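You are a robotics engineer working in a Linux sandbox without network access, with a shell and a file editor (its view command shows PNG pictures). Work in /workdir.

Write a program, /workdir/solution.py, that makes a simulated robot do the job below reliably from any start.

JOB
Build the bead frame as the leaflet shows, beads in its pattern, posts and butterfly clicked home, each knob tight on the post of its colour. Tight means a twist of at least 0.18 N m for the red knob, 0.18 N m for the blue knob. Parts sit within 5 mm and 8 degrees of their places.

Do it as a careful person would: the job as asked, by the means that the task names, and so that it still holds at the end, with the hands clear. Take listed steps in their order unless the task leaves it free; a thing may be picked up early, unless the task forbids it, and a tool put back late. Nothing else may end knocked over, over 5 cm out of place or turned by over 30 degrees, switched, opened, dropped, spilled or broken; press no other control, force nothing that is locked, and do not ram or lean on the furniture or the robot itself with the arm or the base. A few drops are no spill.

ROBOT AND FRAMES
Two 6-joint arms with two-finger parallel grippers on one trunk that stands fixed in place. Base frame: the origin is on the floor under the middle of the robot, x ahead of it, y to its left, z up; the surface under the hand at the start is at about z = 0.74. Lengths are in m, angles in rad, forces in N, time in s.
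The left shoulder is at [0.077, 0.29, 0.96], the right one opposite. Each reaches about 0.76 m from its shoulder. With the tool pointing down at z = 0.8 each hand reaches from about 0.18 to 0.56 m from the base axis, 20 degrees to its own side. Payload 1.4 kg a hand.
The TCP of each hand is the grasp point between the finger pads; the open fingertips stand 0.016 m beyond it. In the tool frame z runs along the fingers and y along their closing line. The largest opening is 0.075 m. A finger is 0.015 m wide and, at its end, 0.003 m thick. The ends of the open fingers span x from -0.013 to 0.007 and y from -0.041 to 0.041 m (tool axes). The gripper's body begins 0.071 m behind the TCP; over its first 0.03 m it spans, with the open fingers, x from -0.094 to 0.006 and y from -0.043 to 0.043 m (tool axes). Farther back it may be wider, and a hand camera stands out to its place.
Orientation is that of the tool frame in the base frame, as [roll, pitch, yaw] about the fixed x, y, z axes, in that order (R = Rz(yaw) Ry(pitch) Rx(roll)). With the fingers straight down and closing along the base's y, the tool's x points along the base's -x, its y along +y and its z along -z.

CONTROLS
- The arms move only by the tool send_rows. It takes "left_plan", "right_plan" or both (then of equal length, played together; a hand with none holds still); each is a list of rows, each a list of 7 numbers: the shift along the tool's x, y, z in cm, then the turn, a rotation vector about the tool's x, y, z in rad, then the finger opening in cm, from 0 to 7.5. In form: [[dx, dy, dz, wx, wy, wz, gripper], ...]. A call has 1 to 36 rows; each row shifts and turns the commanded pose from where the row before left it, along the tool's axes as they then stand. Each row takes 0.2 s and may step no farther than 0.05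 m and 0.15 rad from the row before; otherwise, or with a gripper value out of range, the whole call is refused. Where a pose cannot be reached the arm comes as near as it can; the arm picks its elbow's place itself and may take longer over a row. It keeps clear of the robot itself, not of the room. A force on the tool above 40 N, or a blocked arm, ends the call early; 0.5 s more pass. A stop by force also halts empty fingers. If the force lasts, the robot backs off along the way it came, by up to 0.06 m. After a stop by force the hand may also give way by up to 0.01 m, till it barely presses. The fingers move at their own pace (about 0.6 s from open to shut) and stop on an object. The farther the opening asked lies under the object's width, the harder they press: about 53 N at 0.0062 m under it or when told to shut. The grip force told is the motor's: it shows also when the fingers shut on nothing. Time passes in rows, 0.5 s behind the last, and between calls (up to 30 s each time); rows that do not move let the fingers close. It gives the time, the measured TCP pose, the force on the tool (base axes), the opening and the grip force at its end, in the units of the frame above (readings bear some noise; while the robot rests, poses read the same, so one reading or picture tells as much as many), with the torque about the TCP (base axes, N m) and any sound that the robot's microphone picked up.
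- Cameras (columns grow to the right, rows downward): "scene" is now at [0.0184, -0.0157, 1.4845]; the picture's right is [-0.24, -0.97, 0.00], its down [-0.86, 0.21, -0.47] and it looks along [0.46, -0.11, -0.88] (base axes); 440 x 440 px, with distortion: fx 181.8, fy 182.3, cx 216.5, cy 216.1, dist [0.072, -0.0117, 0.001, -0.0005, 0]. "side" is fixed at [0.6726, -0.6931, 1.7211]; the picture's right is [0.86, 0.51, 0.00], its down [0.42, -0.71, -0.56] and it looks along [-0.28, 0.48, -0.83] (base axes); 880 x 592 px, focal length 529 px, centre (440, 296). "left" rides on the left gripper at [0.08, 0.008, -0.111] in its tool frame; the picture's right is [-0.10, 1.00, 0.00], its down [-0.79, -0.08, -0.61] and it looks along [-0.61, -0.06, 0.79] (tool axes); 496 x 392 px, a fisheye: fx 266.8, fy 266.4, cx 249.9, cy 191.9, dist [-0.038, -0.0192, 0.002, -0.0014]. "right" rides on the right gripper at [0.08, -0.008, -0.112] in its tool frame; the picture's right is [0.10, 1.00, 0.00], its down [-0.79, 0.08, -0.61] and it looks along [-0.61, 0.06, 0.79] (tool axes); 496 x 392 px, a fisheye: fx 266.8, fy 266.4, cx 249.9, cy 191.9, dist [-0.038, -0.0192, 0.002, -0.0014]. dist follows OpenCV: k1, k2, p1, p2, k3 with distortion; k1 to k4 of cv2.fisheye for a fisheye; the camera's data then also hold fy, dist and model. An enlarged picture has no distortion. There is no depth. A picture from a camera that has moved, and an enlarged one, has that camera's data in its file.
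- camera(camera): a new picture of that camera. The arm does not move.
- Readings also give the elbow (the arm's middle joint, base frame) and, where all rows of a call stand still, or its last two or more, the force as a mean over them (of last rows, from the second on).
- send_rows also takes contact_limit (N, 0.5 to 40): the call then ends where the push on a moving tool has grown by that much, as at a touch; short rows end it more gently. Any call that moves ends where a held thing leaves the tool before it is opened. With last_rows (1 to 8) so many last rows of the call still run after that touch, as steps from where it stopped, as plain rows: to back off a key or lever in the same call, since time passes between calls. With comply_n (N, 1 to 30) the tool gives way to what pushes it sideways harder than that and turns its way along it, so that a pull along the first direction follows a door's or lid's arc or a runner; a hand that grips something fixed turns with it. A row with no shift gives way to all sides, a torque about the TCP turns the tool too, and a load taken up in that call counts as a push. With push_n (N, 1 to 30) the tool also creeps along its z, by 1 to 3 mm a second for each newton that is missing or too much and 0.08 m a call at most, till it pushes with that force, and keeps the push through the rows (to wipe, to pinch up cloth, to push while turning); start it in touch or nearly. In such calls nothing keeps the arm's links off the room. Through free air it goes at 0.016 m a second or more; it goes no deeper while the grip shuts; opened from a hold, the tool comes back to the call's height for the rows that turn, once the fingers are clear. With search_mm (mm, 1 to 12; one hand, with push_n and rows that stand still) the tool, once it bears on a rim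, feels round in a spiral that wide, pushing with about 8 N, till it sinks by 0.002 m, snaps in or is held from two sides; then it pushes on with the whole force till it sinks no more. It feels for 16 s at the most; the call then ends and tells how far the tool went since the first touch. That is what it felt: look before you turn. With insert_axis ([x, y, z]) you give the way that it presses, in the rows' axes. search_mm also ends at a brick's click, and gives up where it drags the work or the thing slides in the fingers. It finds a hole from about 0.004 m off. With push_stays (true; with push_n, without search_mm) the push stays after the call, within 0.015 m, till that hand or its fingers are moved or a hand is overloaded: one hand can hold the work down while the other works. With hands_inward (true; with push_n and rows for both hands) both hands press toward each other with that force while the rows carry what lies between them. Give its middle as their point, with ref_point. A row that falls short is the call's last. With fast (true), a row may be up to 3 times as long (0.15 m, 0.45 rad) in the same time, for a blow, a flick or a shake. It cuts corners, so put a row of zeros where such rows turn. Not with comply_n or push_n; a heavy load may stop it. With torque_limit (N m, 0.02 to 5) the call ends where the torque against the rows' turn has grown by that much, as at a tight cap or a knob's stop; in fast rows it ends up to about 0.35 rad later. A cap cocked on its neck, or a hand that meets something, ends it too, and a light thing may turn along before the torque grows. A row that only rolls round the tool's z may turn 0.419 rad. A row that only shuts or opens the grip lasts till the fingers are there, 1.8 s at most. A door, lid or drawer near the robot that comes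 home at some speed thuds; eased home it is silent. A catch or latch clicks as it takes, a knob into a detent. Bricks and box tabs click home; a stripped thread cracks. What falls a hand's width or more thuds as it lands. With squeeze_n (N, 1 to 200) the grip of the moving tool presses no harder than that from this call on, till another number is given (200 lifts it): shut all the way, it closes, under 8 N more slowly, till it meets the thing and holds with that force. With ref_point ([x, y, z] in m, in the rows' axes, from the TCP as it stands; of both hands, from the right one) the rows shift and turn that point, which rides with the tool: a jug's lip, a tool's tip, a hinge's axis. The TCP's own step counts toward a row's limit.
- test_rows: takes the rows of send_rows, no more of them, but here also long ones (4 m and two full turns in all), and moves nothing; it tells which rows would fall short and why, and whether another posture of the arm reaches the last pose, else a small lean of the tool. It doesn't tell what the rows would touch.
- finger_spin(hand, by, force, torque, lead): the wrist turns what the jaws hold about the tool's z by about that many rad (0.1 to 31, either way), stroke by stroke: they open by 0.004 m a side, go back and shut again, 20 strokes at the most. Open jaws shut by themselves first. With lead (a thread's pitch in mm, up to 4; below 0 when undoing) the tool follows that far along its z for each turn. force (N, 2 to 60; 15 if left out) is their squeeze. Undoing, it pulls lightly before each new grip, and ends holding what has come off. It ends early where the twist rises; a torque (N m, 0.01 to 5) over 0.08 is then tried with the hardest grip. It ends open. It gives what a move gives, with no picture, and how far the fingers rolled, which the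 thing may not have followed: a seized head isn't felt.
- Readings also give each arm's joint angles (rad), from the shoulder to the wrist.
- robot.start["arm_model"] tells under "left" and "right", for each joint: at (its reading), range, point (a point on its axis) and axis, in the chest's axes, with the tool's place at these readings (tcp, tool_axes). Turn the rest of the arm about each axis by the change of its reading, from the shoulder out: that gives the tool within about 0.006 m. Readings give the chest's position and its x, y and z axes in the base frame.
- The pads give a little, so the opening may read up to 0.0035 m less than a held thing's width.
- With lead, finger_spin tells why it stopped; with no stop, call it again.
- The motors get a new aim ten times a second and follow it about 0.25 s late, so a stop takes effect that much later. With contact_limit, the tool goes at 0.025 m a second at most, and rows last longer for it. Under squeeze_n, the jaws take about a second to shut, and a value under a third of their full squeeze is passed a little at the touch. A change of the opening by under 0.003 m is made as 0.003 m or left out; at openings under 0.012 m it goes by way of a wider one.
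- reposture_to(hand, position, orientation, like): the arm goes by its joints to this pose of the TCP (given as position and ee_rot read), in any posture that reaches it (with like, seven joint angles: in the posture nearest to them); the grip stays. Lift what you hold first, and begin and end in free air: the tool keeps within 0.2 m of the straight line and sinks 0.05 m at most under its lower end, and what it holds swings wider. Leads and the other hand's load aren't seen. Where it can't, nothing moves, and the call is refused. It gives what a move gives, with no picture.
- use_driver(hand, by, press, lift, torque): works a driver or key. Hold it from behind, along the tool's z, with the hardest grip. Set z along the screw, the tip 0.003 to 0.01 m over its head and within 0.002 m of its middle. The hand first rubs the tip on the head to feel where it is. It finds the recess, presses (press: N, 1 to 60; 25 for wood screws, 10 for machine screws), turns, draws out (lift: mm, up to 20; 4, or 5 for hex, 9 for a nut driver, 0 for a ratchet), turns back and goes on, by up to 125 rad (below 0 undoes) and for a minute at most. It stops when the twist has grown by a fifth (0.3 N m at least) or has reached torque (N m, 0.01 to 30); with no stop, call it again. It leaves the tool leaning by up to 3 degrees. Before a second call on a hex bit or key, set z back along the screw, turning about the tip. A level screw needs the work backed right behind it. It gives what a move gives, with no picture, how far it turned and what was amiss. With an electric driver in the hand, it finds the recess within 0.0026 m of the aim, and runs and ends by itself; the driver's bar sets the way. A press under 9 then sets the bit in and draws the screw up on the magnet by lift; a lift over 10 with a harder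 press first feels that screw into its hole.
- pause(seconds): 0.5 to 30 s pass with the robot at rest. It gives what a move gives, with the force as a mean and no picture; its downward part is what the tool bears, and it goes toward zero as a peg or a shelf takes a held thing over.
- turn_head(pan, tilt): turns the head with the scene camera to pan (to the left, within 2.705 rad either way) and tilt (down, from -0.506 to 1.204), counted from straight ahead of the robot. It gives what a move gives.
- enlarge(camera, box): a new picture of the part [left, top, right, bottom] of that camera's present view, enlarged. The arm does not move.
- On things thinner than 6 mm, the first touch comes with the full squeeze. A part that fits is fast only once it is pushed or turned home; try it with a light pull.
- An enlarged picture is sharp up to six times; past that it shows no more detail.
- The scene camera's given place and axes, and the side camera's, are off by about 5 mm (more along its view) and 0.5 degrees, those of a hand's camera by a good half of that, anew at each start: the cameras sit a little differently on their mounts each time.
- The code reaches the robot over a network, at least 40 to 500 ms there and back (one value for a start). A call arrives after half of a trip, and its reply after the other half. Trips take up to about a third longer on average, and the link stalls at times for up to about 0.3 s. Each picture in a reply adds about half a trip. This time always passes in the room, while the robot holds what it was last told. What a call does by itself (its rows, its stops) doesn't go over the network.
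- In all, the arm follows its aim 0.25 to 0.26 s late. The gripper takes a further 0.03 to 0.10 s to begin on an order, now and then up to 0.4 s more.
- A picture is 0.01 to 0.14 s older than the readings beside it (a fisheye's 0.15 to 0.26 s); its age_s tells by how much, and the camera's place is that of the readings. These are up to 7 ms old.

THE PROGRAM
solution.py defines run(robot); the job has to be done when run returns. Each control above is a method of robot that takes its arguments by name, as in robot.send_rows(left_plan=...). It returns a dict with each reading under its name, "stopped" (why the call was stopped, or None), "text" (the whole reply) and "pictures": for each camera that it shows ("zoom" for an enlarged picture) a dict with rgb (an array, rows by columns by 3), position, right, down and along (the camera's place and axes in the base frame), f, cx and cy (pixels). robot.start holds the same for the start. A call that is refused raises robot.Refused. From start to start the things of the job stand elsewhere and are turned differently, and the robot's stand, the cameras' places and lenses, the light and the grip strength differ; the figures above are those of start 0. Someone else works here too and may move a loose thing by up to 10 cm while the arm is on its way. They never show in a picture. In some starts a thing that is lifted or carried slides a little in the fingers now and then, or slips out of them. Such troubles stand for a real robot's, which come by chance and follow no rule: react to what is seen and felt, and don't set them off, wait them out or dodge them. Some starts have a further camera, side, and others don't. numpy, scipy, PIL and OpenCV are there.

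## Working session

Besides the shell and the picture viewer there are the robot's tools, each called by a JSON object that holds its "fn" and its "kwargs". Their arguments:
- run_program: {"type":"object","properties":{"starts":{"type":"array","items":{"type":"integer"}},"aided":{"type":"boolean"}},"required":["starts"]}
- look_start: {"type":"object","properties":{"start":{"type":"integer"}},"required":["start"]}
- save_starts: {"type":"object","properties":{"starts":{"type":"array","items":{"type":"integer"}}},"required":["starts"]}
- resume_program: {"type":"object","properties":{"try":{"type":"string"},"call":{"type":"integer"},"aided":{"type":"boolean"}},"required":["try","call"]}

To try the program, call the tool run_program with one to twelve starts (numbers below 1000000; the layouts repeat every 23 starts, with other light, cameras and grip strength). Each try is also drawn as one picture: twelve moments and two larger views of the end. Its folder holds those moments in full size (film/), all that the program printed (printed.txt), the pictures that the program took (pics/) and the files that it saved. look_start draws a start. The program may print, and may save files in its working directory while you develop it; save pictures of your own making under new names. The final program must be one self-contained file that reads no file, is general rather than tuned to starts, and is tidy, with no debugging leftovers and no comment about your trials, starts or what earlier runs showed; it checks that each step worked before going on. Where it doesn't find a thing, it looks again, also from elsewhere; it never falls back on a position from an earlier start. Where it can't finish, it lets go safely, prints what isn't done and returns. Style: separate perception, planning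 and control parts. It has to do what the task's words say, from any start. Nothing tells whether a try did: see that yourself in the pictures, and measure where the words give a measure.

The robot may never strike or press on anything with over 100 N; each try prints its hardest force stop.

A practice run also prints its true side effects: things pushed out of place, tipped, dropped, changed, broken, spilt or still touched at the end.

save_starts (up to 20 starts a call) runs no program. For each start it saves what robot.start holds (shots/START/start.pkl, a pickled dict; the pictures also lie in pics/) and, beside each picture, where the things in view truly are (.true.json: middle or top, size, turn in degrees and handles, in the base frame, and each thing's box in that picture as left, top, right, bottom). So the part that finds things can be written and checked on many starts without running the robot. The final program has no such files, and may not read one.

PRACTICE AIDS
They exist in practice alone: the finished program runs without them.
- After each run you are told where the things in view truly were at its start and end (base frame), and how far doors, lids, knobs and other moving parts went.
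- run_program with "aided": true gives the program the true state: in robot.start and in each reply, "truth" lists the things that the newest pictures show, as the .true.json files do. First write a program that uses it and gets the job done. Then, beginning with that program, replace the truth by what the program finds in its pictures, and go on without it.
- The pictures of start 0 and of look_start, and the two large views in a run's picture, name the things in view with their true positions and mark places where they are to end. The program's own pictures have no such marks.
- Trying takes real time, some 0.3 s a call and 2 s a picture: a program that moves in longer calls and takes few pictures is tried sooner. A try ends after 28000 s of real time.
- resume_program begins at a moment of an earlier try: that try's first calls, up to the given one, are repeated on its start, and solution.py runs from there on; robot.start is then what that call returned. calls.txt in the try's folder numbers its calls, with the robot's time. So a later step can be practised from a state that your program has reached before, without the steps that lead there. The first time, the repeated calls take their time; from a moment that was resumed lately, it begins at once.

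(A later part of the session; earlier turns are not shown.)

```bash
cd /workdir && wc -l src/*.py && ls dev runs | head -100
```

```text
   138 src/a_geometry.py
   142 src/b_parts.py
   188 src/c_robot.py
   366 src/d_vision.py
   265 src/e_survey.py
   449 src/f_planning.py
   190 src/g_control.py
   294 src/h_workshop.py
   356 src/i_job.py
  2388 total
dev:
base0.py
cal.py
cal2.py
cal3.py
cal4.py
cal5.py
ck.py
dry.py
ed.py
exp1.py
exp2.py
exp3.py
exp4.py
geo.py
hooks.py
kin.py
lg.sh
mont.py
mosaic.py
off.py
rect.py
scenes.py
shp.py
sol.py
t.py
t10.py
t11.py
t12.py
t13.py
t14.py
t15.py
t2.py
t3.py
t4.py
t5.py
t6.py
t7.py
t8.py
t9.py
tr.sh
vis0.py

runs:
002_start1
004_start0
005_start0
006_start0
007_start0
008_start0
009_start1
009_start10
009_start11
009_start12
009_start2
009_start3
009_start4
009_start5
009_start6
009_start7
009_start8
009_start9
010_start0
011_start23
011_start36
011_start37
011_start38
011_start39
011_start40
011_start41
011_start42
011_start43
011_start44
011_start45
012_start0
013_start0
014_start0
015_start0
016_start0
017_start0
018_start0
018_start2
018_start3
018_start4
019_start0
019_start2
019_start3
019_start4
020_start0
021_start0
022_start0
023_start0
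024_start0
025_start0
026_start0
027_start0
028_start0
029_start0
030_start0
031_start0
```

```bash
cd /workdir && cat src/a_geometry.py src/b_parts.py src/c_robot.py
```

```text
"""Builds the bead frame with a two-armed robot.

The file has these parts: geometry, the shapes of the parts, the model of the robot,
perception, planning, control, and the job itself.
"""
import functools
import itertools

import cv2
import numpy as np
from scipy.optimize import least_squares
from scipy.sparse.csgraph import dijkstra
from scipy.spatial import ConvexHull
from scipy.spatial.transform import Rotation

# ======================================================================================
# Geometry. A pose is a 4 x 4 matrix; lengths are in metres and angles in radians.
# ======================================================================================

TABLE = 0.74
X, Y, Z = np.eye(3)
DEG = np.pi / 180


def frame(position=(0, 0, 0), axes=np.eye(3)):
    pose = np.eye(4)
    pose[:3, :3] = axes
    pose[:3, 3] = position
    return pose


def shift(x=0.0, y=0.0, z=0.0):
    return frame((x, y, z))


def turn(vector):
    return frame(axes=cv2.Rodrigues(np.asarray(vector, float))[0])


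def flat(x, y, yaw, z=TABLE):
    """An upright pose."""
    return shift(x, y, z) @ turn(Z * yaw)


def inverse(pose):
    return frame(-pose[:3, :3].T @ pose[:3, 3], pose[:3, :3].T)


def apply(pose, points):
    return points @ np.swapaxes(pose[..., :3, :3], -1, -2) + (
        pose[:3, 3] if pose.ndim == 2 else pose[..., None, :3, 3])


def rotation_vector(axes):
    return Rotation.from_matrix(axes).as_rotvec()


def nudged(pose, step):
    """The pose shifted by step[:3] and turned about its origin by step[3:], in outer axes."""
    return frame(pose[:3, 3] + step[:3], turn(step[3:])[:3, :3] @ pose[:3, :3])


def difference(pose, origin):
    """The step that nudges origin to pose."""
    return np.r_[pose[:3, 3] - origin[:3, 3], rotation_vector(pose[:3, :3] @ origin[:3, :3].T)]


def gap(a, b):
    """The distance and the angle between two poses."""
    step = difference(a, b)
    return np.linalg.norm(step[:3]), np.linalg.norm(step[3:])


def between(a, b, count):
    """Evenly spaced poses after a, ending at b."""
    step = difference(b, a)
    return np.array([nudged(a, step * (i + 1) / count) for i in range(count)])


def unit(vector):
    return vector / np.linalg.norm(vector, axis=-1, keepdims=True)


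def heading(pose):
    return np.arctan2(pose[1, 0], pose[0, 0])


def lean(pose):
    return np.arccos(np.clip(pose[2, 2], -1, 1))


FACETS = unit(np.array([d for d in itertools.product((1, 0, -1), repeat=3) if d > (0, 0, 0)], float))


class Solid:
    """A convex body: exact corners for outlines, and 26 bounding planes for distances and rays."""

    def __init__(self, corners, colour=None):
        self.corners = np.asarray(corners, float)
        self.colour = colour
        reach = self.corners @ FACETS.T
        self.low, self.high = reach.min(0), reach.max(0)
        self.bounds = np.array(list(itertools.product(*zip(self.corners.min(0), self.corners.max(0)))))

    def distance(self, points):
        reach = points @ FACETS.T
        return np.maximum(reach - self.high, self.low - reach).max(-1)

    def hides(self, eye, points, grow):
        start, run = FACETS @ eye, (points - eye) @ FACETS.T + 1e-12
        a, b = (self.low - grow - start) / run, (self.high + grow - start) / run
        enter, leave = np.minimum(a, b).max(1), np.maximum(a, b).min(1)
        return (enter < leave) & (enter < 1) & (leave > 0)


def block(centre, size, colour=None, rounding=0.0):
    signs = np.array(list(itertools.product((-1, 1), repeat=3)))
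    bulge = rounding * FACETS[(FACETS >= 0).all(1)] if rounding else np.zeros((1, 3))
    return Solid(np.vstack([centre + s * (np.array(size) / 2 - rounding + bulge) for s in signs]), colour)


def turned(profile, colour=None, centre=(0, 0, 0), sides=40):
    """A body of revolution about z; the profile lists (radius, height)."""
    angles = np.arange(sides) * 2 * np.pi / sides
    rings = [np.c_[r * np.cos(angles), r * np.sin(angles), np.full(sides, z)] for r, z in profile]
    return Solid(np.vstack(rings) + centre, colour)


def skin(solids, spacing):
    """Points on the surface of the solids, about one for each cell of the given size."""
    points = [solid.corners for solid in solids]
    for solid in solids:
        for triangle in solid.corners[ConvexHull(solid.corners).simplices]:
            n = int(1.5 * np.linalg.norm(triangle - np.roll(triangle, 1, 0), axis=1).max() / spacing) + 1
            i, j = np.triu_indices(n + 1)
            points.append(np.c_[i, j - i, n - j] / n @ triangle)
    points = np.vstack(points)
    return points[np.unique(np.round(points / spacing), axis=0, return_index=True)[1]]
# ======================================================================================
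# The parts. Each has its origin at the middle of its foot, z up, x along its length.
# ======================================================================================

ROD_PLACES = (-0.064, 0.0, 0.064)       # along the base, from its red end
POST_PLACES = {"red": -0.135, "blue": 0.135}
BASE_TOP, BEAD_HEIGHT, ROD_LENGTH, ROD_DEPTH = 0.044, 0.035, 0.162, 0.023
TENON, POST_TOP, STUD_TOP, RAIL_HEIGHT, KNOB_HEIGHT, PEG = 0.022, 0.149, 0.189, 0.028, 0.021, 0.014
STAND_TOP = 0.030
STAND_DEPTH = {"rod": 0.024, "red post": TENON, "blue post": TENON, "butterfly": PEG}
BEAD_COLOURS = {"ball": "red", "cube": "yellow", "drum": "green"}


class Shape:
    """What is known about one kind of part.

    holes: (centre, outward axis, radius) of the dark openings.
    pinches: (point, closing axis, width, cost) of the ways to hold it.
    order: how many equal places it has in a full turn about z; two_ended: alike upside down.
    rests: the turns under which it lies still on the table.
    marks: flat dark openings whose outlines show in close-ups.
    """

    def __init__(self, solids, holes=(), pinches=(), order=1, two_ended=False, rests=((0, 0, 0),), marks=()):
        self.solids, self.holes, self.pinches, self.order = solids, holes, pinches, order
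        self.details = solids + list(marks)
        self.corners = np.vstack([solid.corners for solid in solids])
        self.centre = (self.corners.min(0) + self.corners.max(0)) / 2
        self.radius = np.linalg.norm(self.corners - self.centre, axis=1).max()
        self.skin = skin(solids, 0.008) if pinches else None
        flips = [np.eye(4)] + [shift(z=2 * self.centre[2]) @ turn(X * np.pi)] * two_ended
        self.twins = np.array([flip @ turn(Z * 2 * np.pi * i / order) for flip in flips for i in range(order)])
        self.rests = []
        for vector in rests:
            pose = turn(np.array(vector) * DEG) @ frame(-self.centre)
            self.rests.append(shift(z=-apply(pose, self.corners)[:, 2].min()) @ pose)


def across(count, height, width, cost=0.0):
    """Pinches through the z axis, evenly spread over a half turn."""
    return [(Z * height, np.array([np.cos(a), np.sin(a), 0]), width, cost) for a in np.arange(count) * np.pi / count]


def along_bar(places, height, width):
    return [(np.array([x, 0, height]), Y, width, 12 * abs(x)) for x in places]


def bead_shape(solid, width, order):
    bore = [(Z * BEAD_HEIGHT, Z, 0.0065), (Z * 0, -Z, 0.0065)]
    pinches = across(min(order // 2, 12), BEAD_HEIGHT / 2, width) + across(min(order // 2, 12), 0.025, width, 1.0)
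    pinches += [(np.array([0, 0, BEAD_HEIGHT / 2]), Z, BEAD_HEIGHT, 3.0)]
    return Shape([solid], bore, pinches, order, True, [(0, 0, 0), (0, 90, 0)])


def post_shape(colour):
    solids = [block(Z * (TENON + POST_TOP) / 2, (0.026, 0.026, POST_TOP - TENON), colour, 0.003),
              block(Z * TENON / 2, (0.018, 0.018, TENON)),
              turned([(0.004, POST_TOP), (0.004, STUD_TOP)], sides=12)]
    pinches = across(2, 0.136, 0.026) + across(2, 0.120, 0.026, 0.3) + across(2, 0.095, 0.026, 0.6)
    return Shape(solids, (), pinches, 4, rests=[(0, 90, 0)])


def knob_shape(colour):
    heights = (0.0076, KNOB_HEIGHT)
    angles = np.linspace(-13, 13, 5) * DEG
    lobe = (0.0166 + 0.0011 * np.cos(8 * angles)) * np.exp(1j * angles)
    lobes = [Solid([(p.real, p.imag, z) for p in np.r_[lobe, -lobe] * 1j ** (i / 2) for z in heights], colour)
             for i in range(4)]
    solids = [turned([(0.0158, z) for z in heights], colour)] + lobes + [turned([(0.009, 0), (0.009, 0.0076)], sides=12)]
    return Shape(solids, [(Z * 0, -Z, 0.004)], across(12, 0.015, 0.034), 8, rests=[(0, 0, 0), (180, 0, 0), (0, 90, 0)])


def butterfly_shape():
    def wing(middle, long, short, slope, side):
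        angles = np.arange(20) * np.pi / 10
        rim = middle + (long * np.cos(angles) + 1j * short * np.sin(angles)) * np.exp(1j * slope * DEG)
        return Solid([(side * p.real, y, PEG + p.imag) for p in rim for y in (-0.0054, 0.0054)], "purple")

    ovals = [(0.0193 + 0.0373j, 0.0148, 0.0104, 43), (0.0136 + 0.0149j, 0.0131, 0.0112, -52)]
    solids = [wing(*oval, side) for oval in ovals for side in (-1, 1)]
    solids += [block(Z * (PEG + 0.0195), (0.010, 0.015, 0.039), None, 0.003), block(Z * PEG / 2, (0.014, 0.008, PEG))]
    pinches = [(Z * (PEG + 0.028), Y, 0.015, 0.0), (Z * (PEG + 0.040), X, 0.064, 1.0)]
    return Shape(solids, (), pinches, 2, rests=[(90, 0, 0)])


def make_shapes():
    ball = [(np.sqrt(0.0215 ** 2 - z * z), z + BEAD_HEIGHT / 2) for z in 0.0215 * np.sin(np.linspace(-0.951, 0.951, 13))]
    drum = [(0.019, 0), (0.021, 0.002), (0.021, 0.033), (0.019, BEAD_HEIGHT)]
    rod = [(0.004, 0), (0.005, 0.001), (0.005, ROD_LENGTH - 0.001), (0.004, ROD_LENGTH)]
    feet = [block((x, 0, 0.006), (0.048, 0.15, 0.012), colour, 0.0035) for colour, x in POST_PLACES.items()]
    rail_holes = [(np.array([x, 0, RAIL_HEIGHT]), Z, 0.004) for x in (-0.135, 0, 0.135)]
    rail_marks = [turned([(0.0045, RAIL_HEIGHT)], "dark", X * x, 20) for x in POST_PLACES.values()]
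    rail_marks += [block(Z * RAIL_HEIGHT, (0.0145, 0.0085, 0), "dark")]
    shapes = {
        "base": Shape([block(Z * 0.028, (0.34, 0.05, 0.032), "wood", 0.002)] + feet,
                      pinches=along_bar((0, -0.03, 0.03, -0.06, 0.06), 0.033, 0.05)),
        "stand": Shape([block(Z * STAND_TOP / 2, (0.21, 0.06, STAND_TOP), "wood")],
                       pinches=along_bar((0, -0.03, 0.03), 0.021, 0.06), order=2),
        "rail": Shape([block(Z * RAIL_HEIGHT / 2, (0.316, 0.04, RAIL_HEIGHT), "wood")], rail_holes,
                      along_bar((0, -0.03, 0.03, -0.06, 0.06), 0.019, 0.04), 2,
                      rests=[(0, 0, 0), (90, 0, 0), (180, 0, 0)], marks=rail_marks),
        "rod": Shape([turned(rod, "wood", sides=24)], (),
                     [pinch for z, cost in ((0.112, 0), (0.081, 0.3), (0.05, 0)) for pinch in across(12, z, 0.010, cost)],
                     24, True, [(0, 90, 0)]),
        "ball": bead_shape(turned(ball, "red"), 0.043, 24),
        "drum": bead_shape(turned(drum, "green"), 0.042, 24),
        "cube": bead_shape(block(Z * BEAD_HEIGHT / 2, (BEAD_HEIGHT,) * 3, "yellow", 0.003), BEAD_HEIGHT, 4),
        "butterfly": butterfly_shape(),
    }
    for colour in POST_PLACES:
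        shapes[colour + " post"] = post_shape(colour)
        shapes[colour + " knob"] = knob_shape(colour)
    return shapes


SHAPES = make_shapes()
KIT = {"base": 1, "rail": 1, "stand": 2, "red post": 1, "blue post": 1, "butterfly": 1, "rod": 3,
       "cube": 3, "drum": 3, "ball": 3, "red knob": 1, "blue knob": 1}

SHEET = (0.420, 0.297)                   # the leaflet leans back on a prop; x points into it
SHEET_POSE = shift(z=0.005) @ turn(Y * 30 * DEG)
SHAPES["leaflet"] = Shape([Solid([(x, y * SHEET[0] / 2, z) for x, z in ((0, 0), (0, 0.005), (0.149, 0.263), (0.19, 0))
                                  for y in (-1, 1)])])


class Thing:
    """A part on the table, in a hand, or built in (then seat is its pose on the base)."""

    def __init__(self, kind, pose):
        self.kind, self.shape, self.pose, self.seat = kind, SHAPES[kind], pose, None
        self.merit, self.failed_grasps = 1.0, []

    @property
    def centre(self):
        return apply(self.pose, self.shape.centre)

    def bodies(self):
        return [(self.pose, solid) for solid in self.shape.solids]


def bodies_of(things):
    return [body for thing in things for body in thing.bodies()]
# ======================================================================================
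# The model of the robot.
# ======================================================================================

SIDES = {"left": -1, "right": 1}
DOWN = np.diag([-1.0, 1.0, -1.0])
UPPER_ARM, FOREARM, WRIST_DROP = 0.264, np.array([0.245, 0, 0.06]), 0.074
STRAIGHT = np.arctan2(FOREARM[2], FOREARM[0])        # the elbow's angle when the arm is stretched out
WRIST_TO_TCP = np.array([0.044, 0, 0.1663])
JOINT_RANGE = np.array([[-1.7, 1.7], [-0.6, 2.059], [0.30, 2.6], [-1.536, 1.536], [0.035, 3.107], [-2.059, 2.059]])
PARKED = np.array([-1.6, -0.1, 1.75, 1.4, 1.57, 0.0])
WAITING = np.array([-0.35, -0.05, 1.7, 1.2, 1.57, 0.0])
HEAD = (-0.15, 1.0)                      # pan and tilt that show the whole table
HOME = np.array([0.0, 0.26, 1.64, 1.24, 1.57, 0.0])
WIDEST = 0.075
CAMERA_PLACE = np.array([0.08, 0, -0.111])


def shoulder(hand):
    return np.array([0.06, -0.3 * SIDES[hand], 0.96])


def spins(axis, angles):
    """Rotation matrices about the x, y or z axis (0, 1, 2) for an array of angles."""
    i, j = (axis + 1) % 3, (axis + 2) % 3
    axes = np.zeros(np.shape(angles) + (3, 3))
    axes[..., axis, axis] = 1
    axes[..., i, i] = axes[..., j, j] = np.cos(angles)
    axes[..., j, i] = np.sin(angles)
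    axes[..., i, j] = -np.sin(angles)
    return axes


def forward(hand, joints):
    """Tool poses for joint angles, and the places of the shoulder, elbow, forearm's end, wrist and wrist motor."""
    side, q = SIDES[hand], np.moveaxis(np.asarray(joints, float), -1, 0)
    plane = spins(2, side * q[0])
    root = shoulder(hand) + 0.02 * plane[..., 0]
    elbow = root + UPPER_ARM * (plane @ spins(1, q[1]))[..., 2]
    end = elbow + plane @ spins(1, q[1] + q[2] - np.pi / 2) @ FOREARM
    link = plane @ spins(1, q[1] + q[2] + q[3] - np.pi)
    wrist = end - WRIST_DROP * link[..., 2]
    tool = np.zeros(q.shape[1:] + (4, 4))
    tool[..., :3, :3] = link @ spins(0, side * (np.pi / 2 - q[4])) @ spins(2, -side * q[5]) @ DOWN
    tool[..., :3, 3] = wrist + tool[..., :3, :3] @ WRIST_TO_TCP
    tool[..., 3, 3] = 1
    return tool, (root, elbow, end, wrist, wrist + 0.065 * link[..., 0])


def solve_joints(hand, tools):
    """Joint angles for tool poses; out of reach, the elbow comes out straight and so out of range."""
    side = SIDES[hand]
    wrist = tools[..., :3, 3] - tools[..., :3, :3] @ WRIST_TO_TCP - shoulder(hand)
    azimuth = np.arctan2(wrist[..., 1], wrist[..., 0])
    m = spins(2, -azimuth) @ tools[..., :3, :3] @ DOWN
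    pitch = np.arctan2(m[..., 0, 2], m[..., 2, 2])
    roll = -np.arcsin(np.clip(m[..., 1, 2], -1, 1))
    yaw = np.arctan2(m[..., 1, 0], m[..., 1, 1])
    out = np.hypot(wrist[..., 0], wrist[..., 1]) - 0.02 + WRIST_DROP * np.sin(pitch)
    up = wrist[..., 2] + WRIST_DROP * np.cos(pitch)
    length = np.linalg.norm(FOREARM)
    bend = np.arccos(np.clip((out ** 2 + up ** 2 - UPPER_ARM ** 2 - length ** 2) / (2 * UPPER_ARM * length), -1, 1))
    lift = np.arctan2(out, up) - np.arctan2(length * np.sin(bend), UPPER_ARM + length * np.cos(bend))
    elbow = bend + STRAIGHT
    return np.stack([side * azimuth, lift, elbow, pitch + np.pi - lift - elbow, np.pi / 2 - side * roll, -side * yaw], -1)


def gravity_torques(hand, joints):
    """Rough torques of the arm's own weight about the three pitch joints, which bend under them."""
    tool, (root, elbow, end, wrist, _) = forward(hand, joints)
    outward = spins(2, SIDES[hand] * np.asarray(joints)[..., 0])[..., 0]
    masses = [(1.2, (root + elbow) / 2), (1.0, (elbow + end) / 2), (0.45, (end + wrist) / 2),
              (1.05, wrist + 0.05 * tool[..., :3, 2])]
    return np.stack([sum(9.81 * mass * ((place - pivot) * outward).sum(-1) for mass, place in masses[i:])
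                     for i, pivot in enumerate((root, elbow, end))], -1)


def joint_rates(hand, joints, velocity):
    """The joints' rates that shift the tool with this velocity, damped where the elbow is nearly straight."""
    side, (tool, (root, elbow, end, wrist, motor)) = SIDES[hand], forward(hand, joints)
    level = spins(2, side * joints[..., 0])[..., 1]
    axes = np.stack([0 * level + side * Z, level, level, level, -side * unit(motor - wrist), side * tool[..., :3, 2]], -2)
    levers = tool[..., None, :3, 3] - np.stack([0 * root + shoulder(hand), root, elbow, end, wrist, wrist], -2)
    effects = np.concatenate([np.cross(axes, levers), axes], -1)
    normal = effects @ np.swapaxes(effects, -1, -2) + 1e-4 * np.eye(6)
    return np.linalg.solve(normal, (effects[..., :3] @ velocity)[..., None])[..., 0]


class ArmModel:
    """The true arm, and how it differs from its readings.

    The errors are the joints' offsets and bending, the camera's mount, a shift of the tool and a tilt of the
    arm's root. The shift acts through the joints, and counts from what makes the readings right in the home posture.
    """

    EXPECTED = np.r_[np.zeros(6), 0.0015, 0.0025, 0.006, np.zeros(11)]
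    DOUBT = np.r_[0.01, 0.015, 0.015, 0.045, 0.03, 0.045, 0.001, 0.0015, 0.003,
                  [0.0025] * 3, [0.004] * 3, [0.002] * 3, 0.01, 0.01]

    def __init__(self, hand, mount):
        self.hand, self.given_mount = hand, mount
        self.set_errors(self.EXPECTED)

    def set_errors(self, errors):
        self.errors, self.mount = errors, nudged(self.given_mount, errors[9:15])
        self.root = frame(shoulder(self.hand)) @ turn(np.r_[errors[18:], 0]) @ frame(-shoulder(self.hand))
        self.shift = errors[15:18] + (forward(self.hand, HOME)[0] - self.tool(self.bent(HOME)))[:3, 3]

    def bent(self, read):
        joints = read + self.errors[:6]
        joints[..., 1:4] += self.errors[6:9] * gravity_torques(self.hand, read)
        return joints

    def true_joints(self, read):
        joints = self.bent(read)
        return joints + joint_rates(self.hand, joints, self.shift)

    def rough_reading(self, joints):
        return solve_joints(self.hand, frame(-self.shift) @ forward(self.hand, joints)[0]) - self.errors[:6]

    def reading(self, joints):
        """The tool poses that are read in these true postures."""
        read = self.rough_reading(joints)
        for _ in range(10):
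            read[..., 2] = np.maximum(read[..., 2], STRAIGHT + 0.15)
            read = read + 0.8 * (joints - self.true_joints(read))
        return forward(self.hand, read)[0]

    def tool(self, joints):
        return self.root @ forward(self.hand, joints)[0]

    def solve(self, tools):
        return solve_joints(self.hand, inverse(self.root) @ tools)

    def slack(self, joints):
        """How far the nearest joint is from the end of its range, truly or by its reading.

        A shift toward the shoulder keeps the true elbow from getting straight.
        """
        read = self.rough_reading(joints)
        elbow = 3.4 * (read[..., 2] + self.errors[2] - STRAIGHT - 0.707 * (joints[..., 2] - STRAIGHT)) - 0.1
        margins = np.minimum(np.minimum(joints, read) - JOINT_RANGE[:, 0], JOINT_RANGE[:, 1] - np.maximum(joints, read))
        return np.minimum(margins.min(-1), np.minimum(elbow, read[..., 2] - STRAIGHT - 0.17))

    def reach(self, points):
        """The level distance of points from the shoulder, counting what the shift takes from the arm's length."""
        ways = np.asarray(points)[..., :2] - shoulder(self.hand)[:2]
        return np.linalg.norm(ways, axis=-1) + np.maximum(0, -2 * unit(ways) @ self.shift[:2])


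FINGER = [(0.006, 0.016, 0.003), (-0.008, 0.016, 0.003), (0.006, -0.008, 0.006), (-0.028, -0.008, 0.006),
          (0.006, -0.035, 0.017), (-0.050, -0.035, 0.017), (0.006, -0.052, 0.029), (-0.075, -0.052, 0.029),
          (0.006, -0.066, 0.029), (-0.094, -0.066, 0.029), (-0.094, -0.060, 0.029)]      # x, z, thickness
PALM = [block((-0.044, 0, -0.076), (0.100, 0.090, 0.028)),
        turned([(0.031, -0.17), (0.031, -0.09)], centre=(-0.044, 0, 0), sides=12)]


def gripper_solids(opening):
    """The fingers, the palm and the motor in the tool frame."""
    fingers = []
    for side in (-1, 1):
        for part in (FINGER[:4], FINGER[2:]):
            fingers.append(Solid([(x, side * (opening / 2 + y), z) for x, z, thickness in part for y in (0, thickness)]))
    return fingers + PALM


def camera_solids(hand):
    """The hand's camera and its bracket in the tool frame."""
    y = -0.008 * SIDES[hand]
    return [block((0.03, y / 2, -0.115), (0.09, 0.014, 0.010)), block((0.086, y, -0.116), (0.028, 0.024, 0.028))]


def arm_bodies(model, joints, opening):
    """The links and the gripper of an arm in this posture."""
    points = apply(model.root, np.array(forward(model.hand, joints)[1]))
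    bodies = [(model.tool(joints), solid) for solid in gripper_solids(opening) + camera_solids(model.hand)]
        axis, length = unit(b - a), np.linalg.norm(b - a)
        side = unit(np.cross(axis, (1, 2, 3)))
        bodies.append((frame(a, np.c_[side, np.cross(axis, side), axis]), turned([(0.05, -0.04), (0.05, length + 0.04)], sides=8)))
    return bodies


def trunk_bodies(hand):
    """The platform, the head's pole and this arm's own root."""
    solids = [block((0.03, 0, 0.86), (0.24, 0.85, 0.07)), block((-0.02, 0, 1.2), (0.08, 0.08, 0.7)),
              block(shoulder(hand), (0.10, 0.10, 0.14))]
    return [(np.eye(4), solid) for solid in solids]
```

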